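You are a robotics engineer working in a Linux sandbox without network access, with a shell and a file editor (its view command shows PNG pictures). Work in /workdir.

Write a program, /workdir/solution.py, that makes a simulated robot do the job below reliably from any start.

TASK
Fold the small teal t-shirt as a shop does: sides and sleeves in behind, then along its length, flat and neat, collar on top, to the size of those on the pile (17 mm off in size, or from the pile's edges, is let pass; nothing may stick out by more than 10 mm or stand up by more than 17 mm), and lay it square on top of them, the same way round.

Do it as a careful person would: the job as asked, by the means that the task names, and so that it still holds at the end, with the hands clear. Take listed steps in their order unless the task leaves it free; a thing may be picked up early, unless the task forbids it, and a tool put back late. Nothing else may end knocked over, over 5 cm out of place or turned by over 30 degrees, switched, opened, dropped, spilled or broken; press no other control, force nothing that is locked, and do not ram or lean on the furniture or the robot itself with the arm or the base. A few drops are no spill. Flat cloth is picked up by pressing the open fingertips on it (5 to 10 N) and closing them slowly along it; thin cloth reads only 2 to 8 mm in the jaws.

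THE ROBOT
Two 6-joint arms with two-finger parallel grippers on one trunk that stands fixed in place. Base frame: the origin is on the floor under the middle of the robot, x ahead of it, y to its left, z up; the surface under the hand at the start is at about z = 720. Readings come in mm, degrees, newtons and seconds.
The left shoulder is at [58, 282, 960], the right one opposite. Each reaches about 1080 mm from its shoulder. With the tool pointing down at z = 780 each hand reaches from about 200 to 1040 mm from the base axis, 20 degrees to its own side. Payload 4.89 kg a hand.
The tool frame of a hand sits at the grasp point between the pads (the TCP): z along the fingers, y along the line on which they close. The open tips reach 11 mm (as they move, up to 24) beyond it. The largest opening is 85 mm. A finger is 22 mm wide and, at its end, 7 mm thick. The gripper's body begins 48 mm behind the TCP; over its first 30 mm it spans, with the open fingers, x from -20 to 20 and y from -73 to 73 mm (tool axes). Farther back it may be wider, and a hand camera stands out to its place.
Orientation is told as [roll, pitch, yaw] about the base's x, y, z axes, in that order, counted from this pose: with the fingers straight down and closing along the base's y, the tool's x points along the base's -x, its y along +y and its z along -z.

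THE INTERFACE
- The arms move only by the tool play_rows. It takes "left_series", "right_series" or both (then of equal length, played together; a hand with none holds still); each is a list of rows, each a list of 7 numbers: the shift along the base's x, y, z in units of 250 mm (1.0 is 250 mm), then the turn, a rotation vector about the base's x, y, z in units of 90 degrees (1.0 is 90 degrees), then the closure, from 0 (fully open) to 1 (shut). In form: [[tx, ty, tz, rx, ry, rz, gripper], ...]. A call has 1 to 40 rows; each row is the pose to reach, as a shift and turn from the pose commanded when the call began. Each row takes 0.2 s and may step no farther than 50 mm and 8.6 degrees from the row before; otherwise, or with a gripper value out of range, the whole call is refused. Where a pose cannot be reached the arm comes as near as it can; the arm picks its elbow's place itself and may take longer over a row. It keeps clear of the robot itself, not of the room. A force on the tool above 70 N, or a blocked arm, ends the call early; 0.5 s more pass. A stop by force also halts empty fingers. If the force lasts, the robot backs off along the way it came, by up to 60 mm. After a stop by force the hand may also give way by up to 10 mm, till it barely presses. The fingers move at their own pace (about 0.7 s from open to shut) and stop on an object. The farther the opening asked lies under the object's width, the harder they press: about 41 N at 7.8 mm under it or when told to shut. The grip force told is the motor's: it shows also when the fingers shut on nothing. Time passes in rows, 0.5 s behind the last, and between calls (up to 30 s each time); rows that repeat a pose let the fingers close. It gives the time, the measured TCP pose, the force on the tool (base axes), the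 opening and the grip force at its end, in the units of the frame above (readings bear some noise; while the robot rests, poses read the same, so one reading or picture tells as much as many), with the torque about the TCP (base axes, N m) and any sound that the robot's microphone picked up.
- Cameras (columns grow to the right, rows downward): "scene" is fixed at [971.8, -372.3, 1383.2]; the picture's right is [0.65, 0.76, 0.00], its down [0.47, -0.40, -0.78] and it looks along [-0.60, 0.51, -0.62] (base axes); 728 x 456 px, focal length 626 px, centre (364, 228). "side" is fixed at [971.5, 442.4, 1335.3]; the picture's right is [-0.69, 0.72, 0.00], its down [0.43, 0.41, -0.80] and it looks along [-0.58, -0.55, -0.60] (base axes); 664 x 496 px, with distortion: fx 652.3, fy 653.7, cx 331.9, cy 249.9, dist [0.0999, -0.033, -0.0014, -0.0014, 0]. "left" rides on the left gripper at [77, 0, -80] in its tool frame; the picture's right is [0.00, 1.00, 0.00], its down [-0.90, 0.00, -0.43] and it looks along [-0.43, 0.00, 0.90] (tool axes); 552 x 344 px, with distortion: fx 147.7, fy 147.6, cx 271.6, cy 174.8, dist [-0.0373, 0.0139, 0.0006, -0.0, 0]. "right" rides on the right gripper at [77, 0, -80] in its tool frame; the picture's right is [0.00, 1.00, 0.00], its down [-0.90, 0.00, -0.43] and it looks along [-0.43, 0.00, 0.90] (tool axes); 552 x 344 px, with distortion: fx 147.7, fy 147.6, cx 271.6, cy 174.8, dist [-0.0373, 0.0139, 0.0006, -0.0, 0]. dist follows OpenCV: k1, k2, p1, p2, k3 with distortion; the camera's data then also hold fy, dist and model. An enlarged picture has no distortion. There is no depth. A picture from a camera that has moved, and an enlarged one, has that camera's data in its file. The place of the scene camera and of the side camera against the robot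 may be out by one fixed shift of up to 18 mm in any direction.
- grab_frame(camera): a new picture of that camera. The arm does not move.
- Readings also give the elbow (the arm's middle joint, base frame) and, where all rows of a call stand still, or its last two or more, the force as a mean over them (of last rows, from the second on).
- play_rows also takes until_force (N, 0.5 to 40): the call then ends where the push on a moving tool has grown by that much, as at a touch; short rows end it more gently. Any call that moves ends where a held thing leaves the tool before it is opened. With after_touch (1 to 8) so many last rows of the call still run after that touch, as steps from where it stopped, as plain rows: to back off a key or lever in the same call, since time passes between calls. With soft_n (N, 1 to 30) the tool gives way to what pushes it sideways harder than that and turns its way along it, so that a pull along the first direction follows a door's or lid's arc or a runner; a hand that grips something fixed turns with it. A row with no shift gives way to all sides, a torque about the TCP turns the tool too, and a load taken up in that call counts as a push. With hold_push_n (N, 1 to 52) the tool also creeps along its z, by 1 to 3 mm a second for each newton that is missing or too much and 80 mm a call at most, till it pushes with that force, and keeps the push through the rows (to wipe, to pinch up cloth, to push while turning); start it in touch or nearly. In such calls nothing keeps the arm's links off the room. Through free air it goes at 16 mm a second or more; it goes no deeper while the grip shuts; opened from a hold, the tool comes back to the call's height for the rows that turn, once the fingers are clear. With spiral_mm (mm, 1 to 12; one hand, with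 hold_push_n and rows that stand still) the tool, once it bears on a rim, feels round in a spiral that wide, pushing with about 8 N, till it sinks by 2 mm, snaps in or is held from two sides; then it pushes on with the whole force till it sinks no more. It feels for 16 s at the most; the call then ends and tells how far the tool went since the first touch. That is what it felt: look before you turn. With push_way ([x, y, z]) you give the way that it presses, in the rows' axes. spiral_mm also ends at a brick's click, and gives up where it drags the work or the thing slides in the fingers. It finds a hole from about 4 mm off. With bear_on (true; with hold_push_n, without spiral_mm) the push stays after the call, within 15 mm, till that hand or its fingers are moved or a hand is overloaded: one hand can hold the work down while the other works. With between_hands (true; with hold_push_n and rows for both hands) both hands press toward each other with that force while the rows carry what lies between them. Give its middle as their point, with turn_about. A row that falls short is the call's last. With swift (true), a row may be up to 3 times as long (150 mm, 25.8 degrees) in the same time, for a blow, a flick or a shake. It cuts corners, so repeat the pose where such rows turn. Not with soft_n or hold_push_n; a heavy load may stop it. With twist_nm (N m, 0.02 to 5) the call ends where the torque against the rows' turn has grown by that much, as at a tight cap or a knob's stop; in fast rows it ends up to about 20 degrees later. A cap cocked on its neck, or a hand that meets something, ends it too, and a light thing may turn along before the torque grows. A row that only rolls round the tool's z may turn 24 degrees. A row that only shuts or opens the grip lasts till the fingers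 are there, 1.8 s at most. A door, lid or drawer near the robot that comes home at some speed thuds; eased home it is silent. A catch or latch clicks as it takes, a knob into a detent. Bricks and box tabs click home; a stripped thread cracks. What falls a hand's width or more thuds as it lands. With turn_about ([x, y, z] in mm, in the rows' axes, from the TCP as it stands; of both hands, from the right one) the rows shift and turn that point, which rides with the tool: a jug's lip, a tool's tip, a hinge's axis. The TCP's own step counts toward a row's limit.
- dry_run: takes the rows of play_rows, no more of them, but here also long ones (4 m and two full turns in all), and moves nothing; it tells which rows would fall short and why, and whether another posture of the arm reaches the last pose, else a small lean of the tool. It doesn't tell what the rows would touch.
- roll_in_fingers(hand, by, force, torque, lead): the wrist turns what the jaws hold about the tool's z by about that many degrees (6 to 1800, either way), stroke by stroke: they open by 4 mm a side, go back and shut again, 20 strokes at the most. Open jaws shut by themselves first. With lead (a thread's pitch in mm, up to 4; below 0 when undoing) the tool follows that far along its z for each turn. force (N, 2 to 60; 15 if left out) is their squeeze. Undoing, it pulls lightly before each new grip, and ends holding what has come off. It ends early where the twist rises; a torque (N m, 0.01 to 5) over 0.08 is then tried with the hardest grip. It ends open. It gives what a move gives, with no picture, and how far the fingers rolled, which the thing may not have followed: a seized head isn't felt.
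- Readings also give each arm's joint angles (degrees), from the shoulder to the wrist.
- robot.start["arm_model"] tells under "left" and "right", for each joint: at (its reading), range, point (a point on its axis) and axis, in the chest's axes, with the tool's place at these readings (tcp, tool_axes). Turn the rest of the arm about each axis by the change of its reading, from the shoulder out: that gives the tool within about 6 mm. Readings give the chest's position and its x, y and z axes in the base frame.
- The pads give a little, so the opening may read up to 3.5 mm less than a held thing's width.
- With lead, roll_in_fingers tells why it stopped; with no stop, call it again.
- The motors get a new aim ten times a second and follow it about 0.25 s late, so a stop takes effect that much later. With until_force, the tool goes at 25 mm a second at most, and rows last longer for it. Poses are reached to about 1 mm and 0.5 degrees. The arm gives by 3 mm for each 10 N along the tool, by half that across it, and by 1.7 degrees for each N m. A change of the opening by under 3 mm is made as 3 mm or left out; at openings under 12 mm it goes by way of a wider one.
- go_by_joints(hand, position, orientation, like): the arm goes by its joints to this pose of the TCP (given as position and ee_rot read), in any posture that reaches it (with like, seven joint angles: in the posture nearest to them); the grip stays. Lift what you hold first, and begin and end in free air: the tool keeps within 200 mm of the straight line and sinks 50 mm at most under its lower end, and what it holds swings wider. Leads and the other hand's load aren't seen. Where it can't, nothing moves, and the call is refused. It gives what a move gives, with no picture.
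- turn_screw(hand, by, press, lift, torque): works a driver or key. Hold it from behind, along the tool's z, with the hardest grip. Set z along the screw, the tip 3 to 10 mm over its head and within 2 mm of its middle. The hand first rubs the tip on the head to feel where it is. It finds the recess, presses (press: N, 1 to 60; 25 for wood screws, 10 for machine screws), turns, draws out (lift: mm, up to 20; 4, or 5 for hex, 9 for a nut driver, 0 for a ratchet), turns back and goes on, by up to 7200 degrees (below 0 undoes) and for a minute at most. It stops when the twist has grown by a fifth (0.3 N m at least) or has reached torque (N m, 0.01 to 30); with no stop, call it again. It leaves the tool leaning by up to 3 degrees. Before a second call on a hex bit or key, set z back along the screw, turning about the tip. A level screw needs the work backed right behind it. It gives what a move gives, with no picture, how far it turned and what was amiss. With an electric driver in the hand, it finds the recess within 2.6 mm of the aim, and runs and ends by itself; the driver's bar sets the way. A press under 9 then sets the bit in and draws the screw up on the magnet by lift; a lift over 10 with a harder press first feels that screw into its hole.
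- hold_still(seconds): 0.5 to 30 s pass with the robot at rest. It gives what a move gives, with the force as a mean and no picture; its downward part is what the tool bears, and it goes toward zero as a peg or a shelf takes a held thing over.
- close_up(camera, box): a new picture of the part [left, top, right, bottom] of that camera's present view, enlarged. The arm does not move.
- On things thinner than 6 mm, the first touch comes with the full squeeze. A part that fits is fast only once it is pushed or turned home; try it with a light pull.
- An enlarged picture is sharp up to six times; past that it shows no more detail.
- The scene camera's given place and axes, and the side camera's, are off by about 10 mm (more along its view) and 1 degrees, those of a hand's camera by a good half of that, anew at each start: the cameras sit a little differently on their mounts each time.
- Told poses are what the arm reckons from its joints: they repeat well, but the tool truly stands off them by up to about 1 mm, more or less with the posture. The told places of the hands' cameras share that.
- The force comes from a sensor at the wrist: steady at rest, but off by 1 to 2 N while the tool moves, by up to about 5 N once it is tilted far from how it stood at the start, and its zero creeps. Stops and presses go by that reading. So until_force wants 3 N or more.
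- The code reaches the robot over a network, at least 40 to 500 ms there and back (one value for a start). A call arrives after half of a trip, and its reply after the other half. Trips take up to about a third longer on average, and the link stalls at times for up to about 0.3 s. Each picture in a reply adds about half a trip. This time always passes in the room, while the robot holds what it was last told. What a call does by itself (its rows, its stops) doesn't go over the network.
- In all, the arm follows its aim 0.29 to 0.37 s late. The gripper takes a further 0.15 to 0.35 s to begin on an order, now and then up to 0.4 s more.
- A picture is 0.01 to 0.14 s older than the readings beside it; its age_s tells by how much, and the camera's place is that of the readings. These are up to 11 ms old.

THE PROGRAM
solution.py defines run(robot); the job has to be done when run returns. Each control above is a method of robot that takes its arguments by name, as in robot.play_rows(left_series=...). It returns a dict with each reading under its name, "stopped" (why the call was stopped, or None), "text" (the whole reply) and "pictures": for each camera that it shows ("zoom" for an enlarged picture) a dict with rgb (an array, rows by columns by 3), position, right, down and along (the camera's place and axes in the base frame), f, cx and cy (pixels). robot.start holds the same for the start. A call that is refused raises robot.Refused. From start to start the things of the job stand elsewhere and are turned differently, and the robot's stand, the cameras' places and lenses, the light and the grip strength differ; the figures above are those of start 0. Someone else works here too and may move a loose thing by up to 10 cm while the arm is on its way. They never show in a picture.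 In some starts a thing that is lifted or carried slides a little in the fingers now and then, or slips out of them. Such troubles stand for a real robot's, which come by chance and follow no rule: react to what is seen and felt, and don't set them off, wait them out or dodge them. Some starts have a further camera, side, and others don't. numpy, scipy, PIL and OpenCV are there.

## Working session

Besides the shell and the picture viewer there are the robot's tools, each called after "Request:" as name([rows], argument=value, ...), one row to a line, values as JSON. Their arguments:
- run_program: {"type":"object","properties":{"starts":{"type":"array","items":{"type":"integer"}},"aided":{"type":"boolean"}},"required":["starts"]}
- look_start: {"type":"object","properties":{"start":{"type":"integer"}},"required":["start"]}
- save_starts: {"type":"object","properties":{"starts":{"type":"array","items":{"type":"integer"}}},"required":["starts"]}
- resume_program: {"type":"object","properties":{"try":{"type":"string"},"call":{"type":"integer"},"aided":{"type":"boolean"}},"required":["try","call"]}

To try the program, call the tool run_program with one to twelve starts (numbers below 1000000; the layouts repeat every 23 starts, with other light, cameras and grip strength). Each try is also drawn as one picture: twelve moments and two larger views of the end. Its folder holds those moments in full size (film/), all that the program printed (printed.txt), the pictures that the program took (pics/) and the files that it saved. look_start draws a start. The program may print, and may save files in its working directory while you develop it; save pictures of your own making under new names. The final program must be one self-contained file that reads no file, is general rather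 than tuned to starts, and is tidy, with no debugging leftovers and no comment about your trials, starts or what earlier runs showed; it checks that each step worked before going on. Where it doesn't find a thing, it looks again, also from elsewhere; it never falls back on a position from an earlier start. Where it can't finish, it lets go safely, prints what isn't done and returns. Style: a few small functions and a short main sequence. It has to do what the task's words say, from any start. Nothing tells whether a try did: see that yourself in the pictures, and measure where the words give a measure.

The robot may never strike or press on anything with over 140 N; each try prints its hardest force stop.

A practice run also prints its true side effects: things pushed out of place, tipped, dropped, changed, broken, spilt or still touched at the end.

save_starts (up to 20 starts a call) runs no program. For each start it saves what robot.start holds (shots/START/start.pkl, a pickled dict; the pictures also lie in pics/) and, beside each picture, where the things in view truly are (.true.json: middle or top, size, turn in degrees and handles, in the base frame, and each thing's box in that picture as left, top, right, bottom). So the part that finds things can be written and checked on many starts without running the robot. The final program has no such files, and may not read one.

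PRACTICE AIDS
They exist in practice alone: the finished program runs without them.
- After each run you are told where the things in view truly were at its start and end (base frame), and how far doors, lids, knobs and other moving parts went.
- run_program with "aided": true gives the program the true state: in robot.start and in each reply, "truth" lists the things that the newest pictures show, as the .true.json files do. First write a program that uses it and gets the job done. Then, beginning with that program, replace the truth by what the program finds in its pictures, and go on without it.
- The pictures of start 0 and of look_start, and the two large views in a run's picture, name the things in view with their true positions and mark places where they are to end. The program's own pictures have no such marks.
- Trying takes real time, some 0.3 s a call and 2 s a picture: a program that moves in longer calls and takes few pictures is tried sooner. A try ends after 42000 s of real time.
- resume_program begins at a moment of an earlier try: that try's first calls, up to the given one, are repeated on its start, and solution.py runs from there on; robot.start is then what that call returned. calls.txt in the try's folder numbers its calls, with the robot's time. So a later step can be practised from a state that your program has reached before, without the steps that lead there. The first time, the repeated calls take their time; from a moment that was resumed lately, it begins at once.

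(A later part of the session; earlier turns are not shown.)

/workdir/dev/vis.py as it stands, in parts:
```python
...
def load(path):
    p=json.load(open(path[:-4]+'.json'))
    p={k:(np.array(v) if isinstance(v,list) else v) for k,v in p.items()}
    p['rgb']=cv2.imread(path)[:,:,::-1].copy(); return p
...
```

```bash
cd /workdir/dev; cat lay.py; echo ------; cat t1.py; echo ------; cat mock.py; echo ------; cat col.py; echo -----; cat arm.py; echo ----; cat ov.py; echo ----; cat vis.py; echo ---; cat mont.py
```

```text
import json,glob,numpy as np,pickle
SH={0:(0,0),1:(-50,-50),2:(-50,50),3:(0,0),4:(100,-100),5:(0,50),6:(0,100),7:(100,0),8:(-50,100),9:(100,150),10:(106,35),11:(-100,-200),12:(50,-50),13:(150,50),14:(-50,50),15:(0,150),16:(0,50),17:(-50,-150),18:(-35,35),19:(0,-100),20:(100,50),21:(-50,-50),22:(50,-50)}
def frameT(s):
    s%=23; a=np.radians(-45 if s in(10,18) else 0); return np.array(SH[s],float),np.array([[np.cos(a),np.sin(a)],[-np.sin(a),np.cos(a)]])
def fromT(s,p): o,R=frameT(s); return np.asarray(p,float)@R+o
def toT(s,p): o,R=frameT(s); return (np.asarray(p,float)[...,:2]-o)@R.T
def things(s):
    T={}
    for f in glob.glob(f'/workdir/shots/{s%23}/pics/*.true.json'):
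        for t in json.load(open(f))['things']: T[(t['name'],tuple(t['centre']))]=t
    return list(T.values())
def pile(s): return sorted([t for t in things(s) if 'folded' in t['name']],key=lambda t:-t['centre'][2])[0]
def heap(s): return [t for t in things(s) if 'teal' in t['name']][0]
------
from p_base import *
import pickle,glob,time
from vis import load
from lay import *
import lay
class R: pass
def arms_for(s):
    r=R(); r.start=pickle.load(open(f'../shots/{s}/start.pkl','rb')); return Arms(r)
if __name__=='__main__':
  for s in list(range(23))+[23,46,69,92,115,138]:
    a=arms_for(s); P=[dict(a.robot.start['pictures'][h],hand=h) for h in HANDS]
    H=[shirt_points(a,p,25,centre=(600,0),half=(500,800)) for p in P]; H=[h for h in H if h is not None]
    c=np.vstack(H).mean(0); e=find_edge(a,P,c)
    print(s,(c-lay.heap(s)['centre'][:2]).round(),[len(h) for h in H],e and (toT(s,e[0]).round(),e[1]))
------
import sys,numpy as np,pickle,importlib.util
from scipy.spatial.transform import Rotation as Rot
sys.path.insert(0,'/workdir/dev')
from arm import arm_points
class Refused(Exception): pass
def segd(a,b,c,d):
    t=np.linspace(0,1,15)[:,None]; P=a+(b-a)*t; Q=c+(d-c)*t
    return np.linalg.norm(P[:,None]-Q[None],axis=2).min()
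def caps(h,p,R):
    M=R.as_matrix()@np.diag([-1,1,-1]); el,w1,W,sl=arm_points(h,p,M); s=1 if h=='left' else -1
    base=np.array([60,420*s,960.]); z=M[:,2]
    d=W-base; a=np.arctan2(d[1],d[0])+s*np.arcsin(min(1,134/np.hypot(d[0],d[1]))); l=np.array([-np.sin(a),np.cos(a),0])
    return [(el,w1,45),(w1,w1-s*160*l,45),(w1-s*127*l,W,45),(W+z*-45,p-z*90,42),(p-z*90,p-z*30,25),(p-z*110,p-z*90+M[:,0]*85,22)],sl
class Mock:
    Refused=Refused
    def __init__(s,start,truth=None):
        s.start=dict(start); s.t=0; s.truth=truth
        s.p={h:np.array(start[h+'_position'],float) for h in('left','right')}; s.R={h:Rot.from_euler('xyz',start[h+'_ee_rot'],degrees=True) for h in s.p}; s.g={h:0 for h in s.p}
        if truth: s.start['truth']=truth(0)
        s.n=0
    def rep(s):
        r={'t':s.t,'stopped':None,'text':'','pictures':{}}
        for h in s.p: r.update({h+'_position':s.p[h].tolist(),h+'_ee_rot':s.R[h].as_euler('xyz',degrees=True).tolist(),h+'_force':[0,0,0],h+'_grip_width':max(3,85*(1-s.g[h]))})
        if s.truth: r['truth']=s.truth(s.n)
        return r
    def play_rows(s,left_series=None,right_series=None,**kw):
        S={h:v for h,v in(('left',left_series),('right',right_series)) if v}; p0=dict(s.p); R0=dict(s.R); n=len(next(iter(S.values()))); s.n+=1
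        assert n<=40 and all(len(v)==n for v in S.values()); clear=1e9; sl=1e9
        for i in range(n if 'until_force' not in kw else min(n,2)):
            for h,v in S.items():
                p=p0[h]+np.array(v[i][:3])*250; R=Rot.from_rotvec(np.array(v[i][3:6])*np.pi/2)*R0[h]
                if np.linalg.norm(p-s.p[h])>50.01 or np.degrees((R*s.R[h].inv()).magnitude())>8.6 or not 0<=v[i][6]<=1: print('REFUSED call',s.n,h,i,np.linalg.norm(p-s.p[h]),np.degrees((R*s.R[h].inv()).magnitude()))
                s.p[h],s.R[h],s.g[h]=p,R,v[i][6]
            for h in S:
                M=s.R[h].as_matrix(); d=s.p[h]+242*M[:,2]-[60,420 if h=='left' else -420,0]; hd=np.arctan2(d[1],d[0])+(1 if h=='left' else -1)*np.arcsin(134/np.hypot(d[0],d[1]))
                l=np.array([-np.sin(hd),np.cos(hd),0]); a5=np.cross(l,M[:,2]); j6=np.degrees(np.arctan2(-a5@M[:,1],a5@M[:,0]))
                if abs(j6)>168: print('J6',h,s.n,i,j6)
            A,a=caps('left',s.p['left'],s.R['left']); B,b=caps('right',s.p['right'],s.R['right']); sl=min(sl,a,b)
            c=min((segd(x[0],x[1],y[0],y[1])-x[2]-y[2],ia,ib) for ia,x in enumerate(A) for ib,y in enumerate(B))
            if c[0]<clear: clear=c[0]; wh=(i,c[1],c[2])
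            last=c[0]
        s.t+=n*.2+.5
        print(s.n,'rows',n,'t %.1f'%s.t,'clear %.0f (end %.0f) slack %.0f'%(clear,last,sl),wh,*[np.round(s.p[h]) for h in s.p])
        return s.rep()
    def dry_run(s,**k): return {"text":""}
    def grab_frame(s,camera): r=s.rep(); r['pictures'][camera]=None; return r
    def close_up(s,camera,box): r=s.rep(); r['pictures']['zoom']=None; return r
------
import pickle,glob,re,collections
exec(open('lib2.py').read())
def links(hand,poses):
    tcp,turn=tool_pose(poses); axes=turn.as_matrix(); back=axes[:,:,2]; s=SIDE[hand]; base=arm_base(hand)
    wrist=tcp+242*back; d=wrist-base
    a=np.arctan2(d[:,1],d[:,0])+s*np.arcsin(np.minimum(1,134/np.hypot(d[:,0],d[:,1])))
    f=np.c_[np.cos(a),np.sin(a),0*a]; across=np.c_[-np.sin(a),np.cos(a),0*a]; link=np.cross(across,back); link/=np.linalg.norm(link,axis=1,keepdims=True)
    w2=wrist-100*link; w1=w2+s*127*across
    u,v=((w1-base)*f).sum(1),w1[:,2]-960; D=np.hypot(u,v)
    b=np.arctan2(v,u)+np.arccos(np.clip((425**2+D*D-392**2)/(2*425*D),-1,1))
    el=base+425*(np.cos(b)[:,None]*f+np.c_[0*b,0*b,np.sin(b)])
    inn=-s*across
    return [(base+138*inn,el+138*inn),(el,el+160*inn),(el+7*inn,w1),(w1,w2+20*inn),(w2-20*link,wrist),(wrist+20*back,tcp+100*back),(tcp+100*back,tcp+20*back),(tcp+100*back,tcp+85*back-80*axes[:,:,0])]
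def dists(A,B):
    t=np.linspace(0,1,12)[None,:,None]
    P=[a[:,None]+(b-a)[:,None]*t for a,b in A]; Q=[a[:,None]+(b-a)[:,None]*t for a,b in B]
    return np.array([[np.linalg.norm(p[:,:,None]-q[:,None],axis=3).min((1,2)) for q in Q] for p in P]).transpose(2,0,1)
if __name__=='__main__':
    cnt=collections.Counter(); free=[]; hit=[]; other=[]
    for f in glob.glob('../runs/013_*/dry.pkl'):
        for rows,text in pickle.load(open(f,'rb')):
            m=[(int(a),b) for a,b in re.findall(r'\(row (\d+): ([^;]*);',text)]
            D=dists(links('left',rows['left']),links('right',rows['right']))
            if not m: cnt['ok']+=1; free+=list(D[::2]); continue
            r,why=min(m); cnt[why]+=1; free+=list(D[:max(0,r-1)][::-2])
            if 'other arm' in why: hit.append(D[r-1])
            else: other.append((why,rows['left'][r-1].round(),rows['right'][r-1].round()))
    print(cnt); print(*other[:8],sep='\n')
    pickle.dump((np.array(free),np.array(hit)),open('col.pkl','wb'))
    F=np.array(free); F=np.minimum(F,F.transpose(0,2,1)); print(len(F),len(hit)); print(F.min(0).round())
    R=F.min(0); H=np.array(hit); ex=(H-R).reshape(len(H),-1); print(np.percentile(ex.min(1),[5,25,50,75,90,95,99,100]).round())
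-----
import numpy as np
def arm_points(hand,p,M):
    """elbow, wrist1, wrist centre and slack (mm of reach left)"""
    s=1 if hand=='left' else -1
    base=np.array([60,420*s,960.]); z=M[:,2]; W=p-242*z; d=W-base
    r=np.hypot(d[0],d[1]); a=np.arctan2(d[1],d[0])+s*np.arcsin(min(1,134/r))
    f=np.array([np.cos(a),np.sin(a),0]); l=np.array([-f[1],f[0],0])
    a5=np.cross(z,l); a5/=np.linalg.norm(a5)
    w1=W-100*a5+s*127*l
    u,v=(w1-base)@f,w1[2]-960; D=np.hypot(u,v); slack=817-D
    b=np.arctan2(v,u)+np.arccos(np.clip((425**2+D*D-392**2)/(2*425*D),-1,1))
    el=base+425*(np.cos(b)*f+[0,0,np.sin(b)])-s*7*l
    return el,w1,W,slack
----
import sys,glob
from vis import *
from mont import mont
def ov(files,X=(380,920),Y=(-140,400),res=1.0,cols=3,z=724,out='/workdir/dev/v.png'):
    ims=[]
    for f in files:
        im=grid(ortho(load(f),z,X,Y,res),X,Y,res,100)
        im=np.clip(im*1.3,0,255).astype(np.uint8)
        cv2.putText(im,f.split('/')[-3][4:]+' '+f.split('/')[-1][:3],(30,im.shape[0]-6),0,.5,(255,255,255)); ims.append(im)
    mont(ims,min(cols,len(ims)),out)
if __name__=='__main__':
    ov(sorted(glob.glob('/workdir/runs/'+sys.argv[1]+'/pics/*_zoom.png'))[int(sys.argv[2]):])
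----
import numpy as np, cv2, json, pickle
def load(path):
    p=json.load(open(path[:-4]+'.json'))
    p={k:(np.array(v) if isinstance(v,list) else v) for k,v in p.items()}
    p['rgb']=cv2.imread(path)[:,:,::-1].copy(); return p
def project(p,P):
    d=np.asarray(P,float)-p['position']; z=d@p['along']
    x=d@p['right']/np.maximum(z,1e-3); y=d@p['down']/np.maximum(z,1e-3)
    r2=x*x+y*y; ok=(z>20)&(r2<5.5)
    if 'dist' in p:
        k1,k2,p1,p2,k3=p['dist']; s=1+k1*r2+k2*r2*r2+k3*r2**3
        x,y=x*s+2*p1*x*y+p2*(r2+2*x*x),y*s+p1*(r2+2*y*y)+2*p2*x*y
    u=np.where(ok,p['cx']+p['f']*x,-1e4); v=np.where(ok,p['cy']+p.get('fy',p['f'])*y,-1e4)
    return u,v
def ortho(p,z=720,x=(150,1200),y=(-800,800),res=2.0):
    X,Y=np.meshgrid(np.arange(x[1],x[0],-res),np.arange(y[1],y[0],-res),indexing='ij')
    u,v=project(p,np.dstack([X,Y,np.full_like(X,z)]))
    return cv2.remap(p['rgb'],u.astype(np.float32)-.5,v.astype(np.float32)-.5,cv2.INTER_LINEAR)
def grid(im,x=(150,1200),y=(-800,800),res=2.0,step=100):
    im=im[:,:,::-1].copy()
    for gx in range(int(np.ceil(x[0]/step))*step,int(x[1]),step):
        r=int((x[1]-gx)/res); im[r,::4]=(0,255,255); cv2.putText(im,str(gx),(0,r),0,.35,(0,255,255))
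    for gy in range(int(np.ceil(y[0]/step))*step,int(y[1]),step):
        c=int((y[1]-gy)/res)
        if c<im.shape[1]: im[::4,c]=(0,255,255); cv2.putText(im,str(gy),(c,10),0,.35,(0,255,255))
    return im
---
import cv2, numpy as np, sys
def mont(ims, cols, out, size=None):
    if size is None: size=(ims[0].shape[1], ims[0].shape[0])
    ims=[cv2.resize(i,size,interpolation=cv2.INTER_AREA) for i in ims]
    while len(ims)%cols: ims.append(np.zeros_like(ims[0]))
    cv2.imwrite(out,np.vstack([np.hstack(ims[i:i+cols]) for i in range(0,len(ims),cols)]))
```

```bash
cd /workdir; ls runs/013_start0 runs/013_start0/pics runs/012_start0 runs/012_start0/pics | head -120; cat runs/013_start0/log.txt | head -60; python3 -c "
import pickle
s=pickle.load(open('shots/0/start.pkl','rb'))
print({k:(v if k not in('pictures','arm_model') else '...') for k,v in s.items()})
print({k:{a:(b if a!='rgb' else b.shape) for a,b in v.items()} for k,v in s['pictures'].items()})
"
```

```text
runs/012_start0:
calls.txt
film
film.png
log.txt
pics
printed.txt
solution.py

runs/012_start0/pics:
020_zoom.json
020_zoom.png
021_side.json
021_side.png
029_scene.json
029_scene.png
030_side.json
030_side.png
036_zoom.json
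036_zoom.png
037_side.json
037_side.png
042_side.json
042_side.png
046_zoom.json
046_zoom.png
047_side.json
047_side.png
052_side.json
052_side.png
056_zoom.json
056_zoom.png
057_side.json
057_side.png
062_side.json
062_side.png
066_zoom.json
066_zoom.png
067_side.json
067_side.png
071_side.json
071_side.png
072_right.json
072_right.png
075_zoom.json
075_zoom.png
076_side.json
076_side.png

runs/013_start0:
calls.txt
dry.pkl
film
film.png
log.txt
pics
printed.txt
solution.py

runs/013_start0/pics:
000_left.json
000_left.png
000_right.json
000_right.png
000_scene.json
000_scene.png
000_side.json
000_side.png
002_zoom.json
002_zoom.png
003_left.json
003_left.png
004_zoom.json
004_zoom.png
005_right.json
005_right.png
008_zoom.json
008_zoom.png
009_left.json
009_left.png
010_zoom.json
010_zoom.png
011_right.json
011_right.png
013_zoom.json
013_zoom.png
014_zoom.json
014_zoom.png
017_zoom.json
017_zoom.png
018_zoom.json
018_zoom.png
[    0s t=0.0] start  l:[ 547  277 1068] [0 0 0] F[0.0, 0.0, 0.0] w85.2 r:[ 621 -259 1020] [0 0 0] F[0.0, 0.0, 0.0] w85.2
      T [[716, 13, 721], [699, 78, 721], [688, 119, 725], [743, -65, 721]] neck [732.0, 135.0, 721.0] open 0.24 top 793.0
hd 7.8113884223832075
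[    6s t=1.6]   l:[ 557  238 1135] [ 0 12  8] F[-0.3, -0.1, -0.2] w85.2 r:[ 620 -219 1135] [ 0 12  8] F[-0.2, 0.3, -0.1] w85.2
[   34s t=6.0]   l:[ 553  237 1084] [  0   0 -52] F[0.0, -0.2, 0.0] w85.2 r:[ 615 -220 1085] [ 0  0 68] F[0.5, -0.1, 0.1] w85.2
[   58s t=10.5]   l:[543 256 996] [  0 -18   8] F[0.4, 0.2, 0.2] w85.2 r:[ 610 -240  996] [  0 -18   8] F[0.3, 0.3, -0.2] w85.2
[   78s t=14.2]   l:[ 552  238 1084] [ 0  0 63] F[0.1, 0.4, -0.2] w85.2 r:[ 615 -220 1084] [  0   0 -47] F[0.2, 0.0, -0.1] w85.2
[   93s t=17.9]   l:[500 330 944] [0 0 0] F[0.0, -0.5, -0.1] w30.0 r:[ 450 -180  944] [0 0 0] F[0.7, 0.0, 0.3] w30.0
{'stopped': None, 'text': 't: 0.0\nleft_position: [547.3, 277.3, 1067.7]\nleft_ee_rot: [0.0, 0.0, 0.0]\nleft_force: [0.0, 0.0, 0.0]\nleft_moment: [0.0, 0.0, 0.0]\nleft_grip_width: 85.2\nleft_grip_force: 0.1\nleft_joint angles: [1.0, 0.7, 0.0, 100.4, 101.0, 90.0, 1.0]\nleft_elbow: [65.0, 413.0, 1384.8]\nright_position: [620.9, -259.2, 1020.0]\nright_ee_rot: [0.0, 0.0, 0.0]\nright_force: [0.0, 0.0, 0.0]\nright_moment: [0.0, 0.0, 0.0]\nright_grip_width: 85.2\nright_grip_force: 0.0\nright_joint angles: [2.7, 12.6, 0.0, 94.1, 106.7, 90.0, 2.7]\nright_elbow: [151.8, -409.0, 1375.0]\nchest position: [0.1, 0.0, 959.9]\nchest axes: [[1.0, 0.0, 0.0], [0.0, 1.0, 0.0], [0.0, 0.0, 1.0]]', 't': 0.0, 'left_position': [547.3, 277.3, 1067.7], 'left_ee_rot': [0.0, 0.0, 0.0], 'left_force': [0.0, 0.0, 0.0], 'left_moment': [0.0, 0.0, 0.0], 'left_grip_width': 85.2, 'left_grip_force': 0.1, 'left_joint angles': [1.0, 0.7, 0.0, 100.4, 101.0, 90.0, 1.0], 'left_elbow': [65.0, 413.0, 1384.8], 'right_position': [620.9, -259.2, 1020.0], 'right_ee_rot': [0.0, 0.0, 0.0], 'right_force': [0.0, 0.0, 0.0], 'right_moment': [0.0, 0.0, 0.0], 'right_grip_width': 85.2, 'right_grip_force': 0.0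, 'right_joint angles': [2.7, 12.6, 0.0, 94.1, 106.7, 90.0, 2.7], 'right_elbow': [151.8, -409.0, 1375.0], 'chest position': [0.1, 0.0, 959.9], 'chest axes': [[1.0, 0.0, 0.0], [0.0, 1.0, 0.0], [0.0, 0.0, 1.0]], 'pictures': '...', 'arm_model': '...'}
{'scene': {'position': array([ 971.8, -372.3, 1383.2]), 'right': array([0.6488, 0.761 , 0.    ]), 'down': array([ 0.4725, -0.4029, -0.7839]), 'along': array([-0.5965,  0.5086, -0.6209]), 'f': 626.4, 'cx': 364.0, 'cy': 228.0, 'age_s': 0.032, 'rgb': (456, 728, 3)}, 'right': {'position': array([ 544.1, -259.3, 1099.5]), 'right': array([0.0019, 1.    , 0.0012]), 'down': array([ 0.9023, -0.0023,  0.4311]), 'along': array([ 4.311e-01,  3.000e-04, -9.023e-01]), 'f': 147.7, 'cx': 271.6, 'cy': 174.8, 'fy': 147.6, 'dist': array([-0.0373,  0.0139,  0.0006, -0.    ,  0.    ]), 'model': 'radial', 'age_s': 0.042, 'rgb': (344, 552, 3)}, 'left': {'position': array([ 470.9,  277.1, 1147.9]), 'right': array([0.0011, 1.    , 0.001 ]), 'down': array([ 0.9027, -0.0015,  0.4304]), 'along': array([ 4.304e-01,  3.000e-04, -9.027e-01]), 'f': 147.7, 'cx': 271.6, 'cy': 174.8, 'fy': 147.6, 'dist': array([-0.0373,  0.0139,  0.0006, -0.    ,  0.    ]), 'model': 'radial', 'age_s': 0.022, 'rgb': (344, 552, 3)}, 'side': {'position': array([ 971.5,  442.4, 1335.3]), 'right': array([-0.6898,  0.724 ,  0.    ]), 'down': array([ 0.4342,  0.4138, -0.8002]), 'along': array([-0.5793, -0.552 , -0.5998]), 'f': 652.3, 'cx': 331.9, 'cy': 249.9, 'fy': 653.7, 'dist': array([ 0.0999, -0.033 , -0.0014, -0.0014,  0.    ]), 'model': 'radial', 'age_s': 0.021, 'rgb': (496, 664, 3)}}
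```

View /workdir/runs/012_start0/film.png

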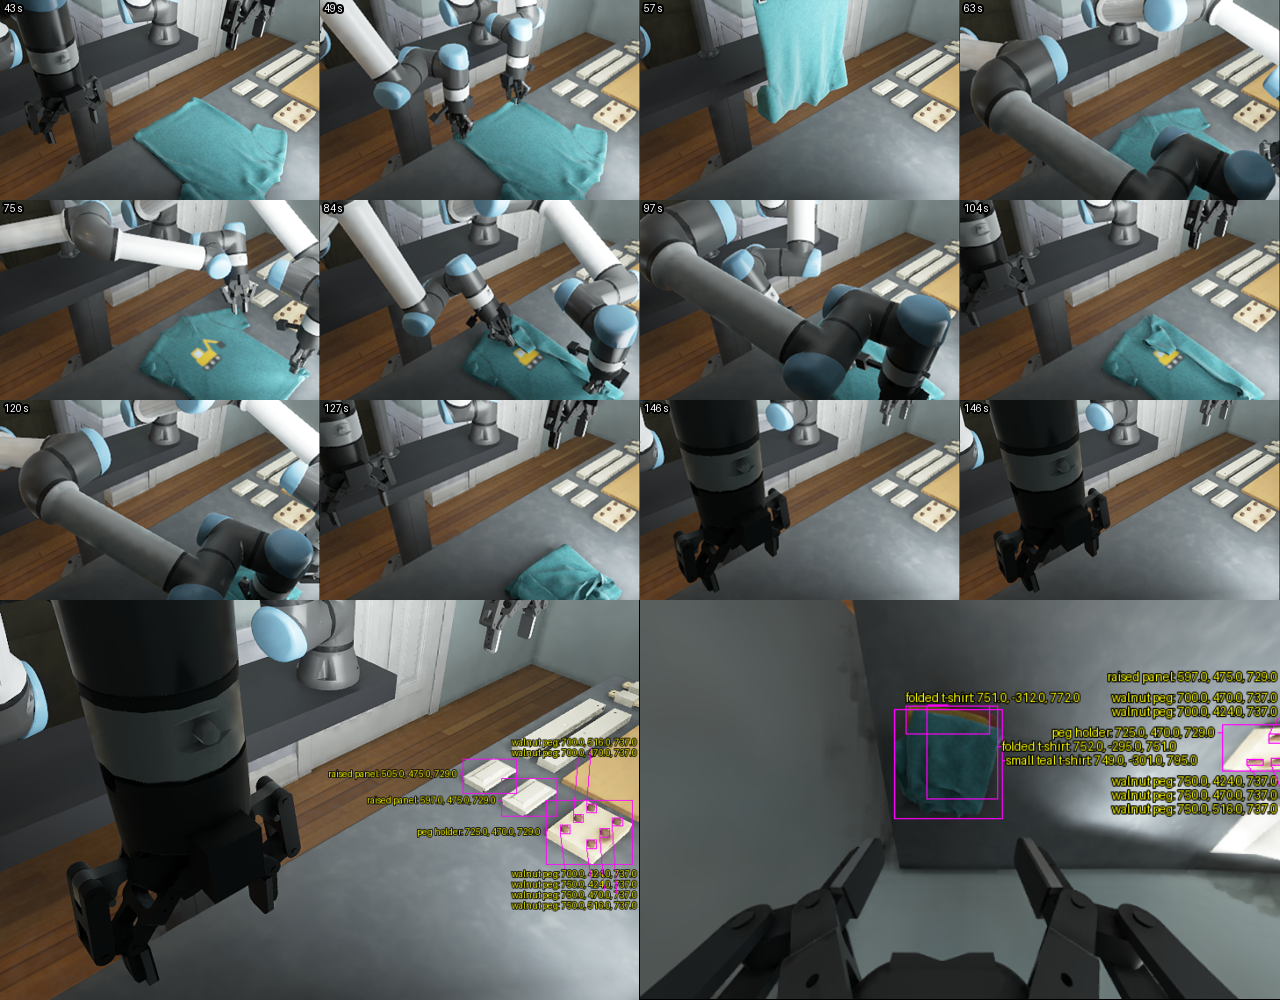

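```bash
cd /workdir; cat runs/012_start0/log.txt | cut -c1-190 | head -120; sed -n '/^def run/,$p' runs/012_start0/solution.py | head -80
```

```text
[    2s t=43.6] start  l:[ 680  101 1130] [0 0 0] F[0.3, -0.1, -0.7] w85.2 r:[ 560 -260 1000] [0 0 0] F[0.0, 0.3, -0.1] w85.2
      T [[425, -37, 723], [413, 266, 726], [756, 363, 727], [750, -84, 721]] neck [835.0, 135.0, 722.0] open 0.95 top 744.0
{'stopped': None, 'text': 'left hand would fall short: row 1 (row 1: joint 3 at its end (1 is at the shoulder); short by 85.0 mm and 0.0 degrees; no clear posture reaches the last pose from 
{'stopped': None, 'text': 'every row is in reach', 'every row is in reach': '', 'truth': [{'name': 'small teal t-shirt', 'centre': [643.0, 126.0, 724.0], 'corners': [[748.0, 371.0, 726.0], [
[   39s t=49.2] a down  l:[428 248 746] [  0   0 -88] F[-0.2, 0.1, 0.8] w35.5 r:[439 -18 745] [ 0  0 92] F[0.2, 0.1, 2.0] w36.4
      T [[424, -37, 718], [413, 266, 725], [756, 363, 727], [750, -84, 721]] neck [835.0, 135.0, 722.0] open 0.95 top 744.0
[  150s t=54.3] lift  l:[ 430  239 1194] [  0   0 -90] F[0.6, 0.3, -1.1] w2.4 r:[ 430  -29 1194] [ 0  0 90] F[0.9, 0.5, -0.5] w3.1
      T [[429, -50, 1167], [430, 256, 1173], [400, 296, 835], [429, -92, 840]] neck [381.0, 109.0, 771.0] open 0.16 top 1185.0
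[  182s t=56.3] stretch stopped in row 6 (left hand): the force on the tool changed by as much l:[ 430  254 1194] [  0   0 -90] F[0.6, -2.1, -0.8] w2.4 r:[ 430  -43 1194] [ 0  0 90] F[0.0, 2
      T [[429, -64, 1167], [429, 271, 1172], [412, 274, 832], [444, -77, 838]] neck [420.0, 117.0, 777.0] open 0.13 top 1185.0
d 288.8168865306904
      T [[429, -64, 1167], [430, 271, 1172], [409, 274, 832], [428, -71, 837]] neck [411.0, 116.0, 777.0] open 0.12 top 1185.0
      T [[429, -64, 1167], [430, 271, 1172], [420, 279, 832], [444, -77, 838]] neck [409.0, 116.0, 777.0] open 0.13 top 1185.0
[  309s t=62.7] lay  l:[876 249 752] [-15   0 -90] F[-0.2, -1.6, 0.2] w2.4 r:[873 -42 754] [ 6 -4 90] F[-0.6, 1.7, 1.6] w3.1
      T [[869, -61, 727], [870, 266, 733], [562, 339, 729], [557, -73, 742]] neck [479.0, 101.0, 722.0] open 0.91 top 745.0
[  366s t=65.3] lay open  l:[904 250 823] [-10  -1 -90] F[-0.2, -0.6, 0.2] w44.4 r:[900 -43 823] [ 0 -7 90] F[0.6, 0.2, -0.5] w43.9
      T [[872, -47, 727], [873, 259, 732], [562, 342, 729], [563, -73, 742]] neck [480.0, 100.0, 722.0] open 0.93 top 744.0
[  385s t=69.7] look  l:[ 680  110 1129] [0 0 0] F[0.6, 0.5, -0.1] w85.2 r:[ 522 -300 1044] [0 0 0] F[0.2, -0.2, 0.0] w85.2
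[  429s t=75.4] sideleft down  l:[848 255 746] [0 0 1] F[-0.1, 1.2, 4.5] w31.6 r:[580 335 748] [  0 -33 -29] F[0.5, 0.8, 2.5] w31.6
      T [[872, -47, 727], [872, 257, 730], [561, 342, 728], [563, -73, 742]] neck [480.0, 100.0, 722.0] open 0.93 top 744.0
[  667s t=84.1] sideleft fold  l:[850 139 754] [15  0  1] F[-0.3, 0.7, 2.8] w4.0 r:[582  67 759] [ -4 -36  32] F[2.2, 0.5, 0.0] w1.9
      T [[899, -25, 743], [870, 148, 741], [568, 68, 747], [566, -66, 742]] neck [485.0, 108.0, 722.0] open 0.71 top 756.0
[  746s t=87.1] sideleft open  l:[850 108 824] [15  0  1] F[0.2, -0.5, 0.4] w36.0 r:[582  37 829] [ -4 -36  32] F[1.4, 0.5, -0.8] w36.0
      T [[899, -26, 743], [874, 130, 739], [560, 65, 739], [566, -66, 742]] neck [485.0, 108.0, 722.0] open 0.72 top 758.0
[  763s t=90.2] look  l:[ 680  110 1128] [0 0 0] F[-0.4, -0.4, -0.6] w84.8 r:[ 520 -300 1044] [0 0 0] F[0.4, -0.2, 0.3] w85.2
[  779s t=94.0]   l:[488  50 996] [  0 -30   0] F[0.9, 1.2, 0.9] w84.8 r:[ 700 -251  995] [0 0 0] F[0.1, -0.5, -0.1] w85.2
[  788s t=96.7] sideright down  l:[582 -59 817] [  0 -33  30] F[0.4, 0.4, 0.3] w31.6 r:[860 -42 831] [0 0 1] F[0.6, 0.2, 0.1] w31.6
    ['right hand out of reach, approached as far as the arm can: row 8 (row 8: the arm would meet the other arm; short by 28.0 mm and 0.0 degrees)']
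[  795s t=98.7] sideright fold  l:[582 -47 825] [  1 -32  24] F[1.4, 0.1, 0.8] w0.0 r:[860 -37 833] [0 0 1] F[0.0, -0.4, -0.1] w0.0
    ['right hand out of reach, approached as far as the arm can: row 2 (row 2: the arm would meet the other arm; short by 5.0 mm and 1.0 degrees)']
[  805s t=101.2] sideright open  l:[582 -21 841] [  1 -32  24] F[0.8, 0.7, 1.0] w36.0 r:[860 -37 833] [0 0 1] F[0.0, -0.4, -0.1] w36.0
    ['right hand out of reach, approached as far as the arm can: row 2 (row 2: the arm would meet the other arm; short by 29.0 mm and 0.0 degrees)']
[  815s t=104.3] look  l:[ 680  110 1128] [0 0 0] F[-0.1, 0.2, -0.4] w85.2 r:[ 520 -300 1043] [0 0 0] F[0.0, 0.1, -0.1] w85.2
[  885s t=110.5] length down  l:[500 179 748] [  0  -8 -89] F[-0.3, -0.3, 5.3] w31.9 r:[502  37 747] [ 0 -8 91] F[0.3, -0.9, 2.4] w31.9
[ 1164s t=119.7] length fold  l:[856 177 763] [-10  -7 -89] F[-0.5, -0.3, 2.2] w6.0 r:[856  34 762] [  5 -11  90] F[0.4, 0.3, 0.0] w1.9
      T [[884, -30, 743], [870, 126, 731], [785, 64, 725], [707, 32, 742]] neck [838.0, 111.0, 742.0] open 0.35 top 759.0
      T [[886, -30, 743], [870, 126, 731], [785, 64, 725], [707, 32, 742]] neck [838.0, 111.0, 742.0] open 0.35 top 759.0
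[ 1247s t=122.6] length open  l:[886 177 833] [-10  -8 -89] F[-0.1, -0.9, 0.1] w36.0 r:[883  32 832] [ -1 -14  91] F[1.2, -0.4, -0.9] w36.0
      T [[887, -30, 743], [871, 125, 731], [785, 64, 725], [704, 32, 740]] neck [843.0, 113.0, 751.0] open 0.36 top 770.0
[ 1260s t=127.2] look  l:[ 680  110 1129] [0 0 0] F[0.6, 0.2, 0.2] w85.2 r:[ 521 -300 1044] [0 0 0] F[-0.3, -0.3, 0.1] w85.2
[ 1298s t=131.9] sled down  l:[ 520  399 1044] [0 0 0] F[-0.4, -0.3, 0.5] w85.2 r:[786  26 747] [0 0 1] F[-1.1, -0.6, 6.7] w48.4
      T [[888, -30, 743], [871, 125, 731], [785, 68, 723], [705, 31, 741]] neck [844.0, 111.0, 751.0] open 0.36 top 771.0
[ 1551s t=138.3] sled  l:[ 520  400 1044] [0 0 0] F[-0.6, -0.4, 0.2] w85.2 r:[ 742 -373  820] [ 0  0 -7] F[1.0, 2.8, 4.6] w7.2
      T [[826, -336, 783], [842, -283, 790], [747, -338, 791], [702, -365, 783]] neck [834.0, -311.0, 796.0] open 0.26 top 828.0
      T [[826, -336, 783], [842, -284, 790], [747, -339, 791], [702, -365, 783]] neck [834.0, -311.0, 796.0] open 0.26 top 828.0
      T [[826, -336, 783], [842, -284, 790], [747, -339, 791], [702, -366, 783]] neck [834.0, -311.0, 796.0] open 0.26 top 828.0
[ 1714s t=143.3] sled open  l:[ 520  399 1044] [0 0 0] F[-0.3, -0.2, 0.1] w85.2 r:[ 740 -385  888] [ 0  0 -7] F[1.0, -0.6, 0.2] w43.9
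      T [[826, -337, 784], [843, -283, 789], [747, -337, 792], [702, -367, 783]] neck [836.0, -310.0, 795.0] open 0.28 top 825.0
[ 1722s t=145.2]   l:[ 520  400 1044] [0 0 0] F[0.1, 0.0, 0.2] w85.2 r:[ 740 -289 1084] [0 0 0] F[0.3, -0.8, -0.3] w85.2
def run(robot):
    b=Arms(robot); b.pic('side')
    note(robot.dry_run(left_series=[[0,-1.2,0,0,0,0,0]],right_series=[[0,.5,0,0,0,0,0]])); note(robot.dry_run(left_series=[[0,0.1,0,0,0,0,0]]))
    c,hd,d=hem_grasp(b,0,15,'a'); y0=105
    seq(b,[shut(b),pair(c+[30,0],100,hd,d),pair([520,y0],300,0,d),pair([430,y0],450,0,d)],tag='lift')
    d=stretch(b,[430,y0],450,0,d); b.pic('scene'); b.pic('side')
    seq(b,[pair([x,y0],z,0,d,t) for x,z,t in [(340,380,0),(350,110,0),(470,40,-15),(750,20,-15),(870,8,-15)]],tag='lay')
    release(b,{h:toward(0) for h in HANDS},'lay',44); look(b)
    for k,(far,near) in enumerate([('left','right'),('right','left')]):
        if k==0: o,u,v,c=frame(b)
        else: c=frame(b)[3]
        U=u*np.sign(u[1])*SIDE[far]
        tip=c[2+np.argmax(c[2:]@U)]; hem=c[np.argmax(c[:2]@U)]
        mir=lambda p,uf:p+U*(2*uf+14-2*((p-o)@U))
        p1=hem+v*25-U*4; p2=tip-14*U-28*v
        a=unit(.87*U-.49*v); a2=unit(.87*U+.49*v); y2=jaw_yaw(a,0); t=perp(a)*np.sign(perp(a)[0])*33
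        J={far:(pose(p1,0,jaw_yaw(U,0)),pose(mir(p1,87),11,jaw_yaw(U,0))),near:(pose(p2,0,y2,t),pose(mir(p2,92),14+5*k,jaw_yaw(a2,y2),(33,0)))}
        if k: b.move({'left':[pose((500,50),250,0,(30,0),85)],'right':[pose((700,-250),250,gap=85)]})
        fold(b,J,'side'+far); look(b)
    n=np.array(b.truth['neck'][:2]); J={}
    for h in HANDS:
        U=u*np.sign(u[1])*SIDE[h]; y=jaw_yaw(v,-90*SIDE[h])
        J[h]=(pose(n+U*68-v*16,0,y,-U*8),pose(o+U*68+v*20,18,y,-U*8))
    fold(b,J,'length',tilt=10); look(b)
    U=u*np.sign(u[1]); p=o+v*90-U*80
    down(b,{'right':pose(p,0,jaw_yaw(U,0))},48,'sled')
    c=np.array([751,-290.]); l=perp(toward(-7))
    W=lambda s,z:pose(c+l*s,z,-7)
    b.move({'right':[b.shifted('right',gap=0),b.shifted('right',-U*30,55,0),W(170,125),W(40,120),W(-50,95),W(-85,74)]},step=25,tag='sled'); b.pic('side'); b.pic('right')
    release(b,{'right':-l*.4},'sled',44)
    b.move({'right':[pose((740,-290),340,gap=85)]})
    b.pic('right',[156,30,396,200]); b.pic('side')
```

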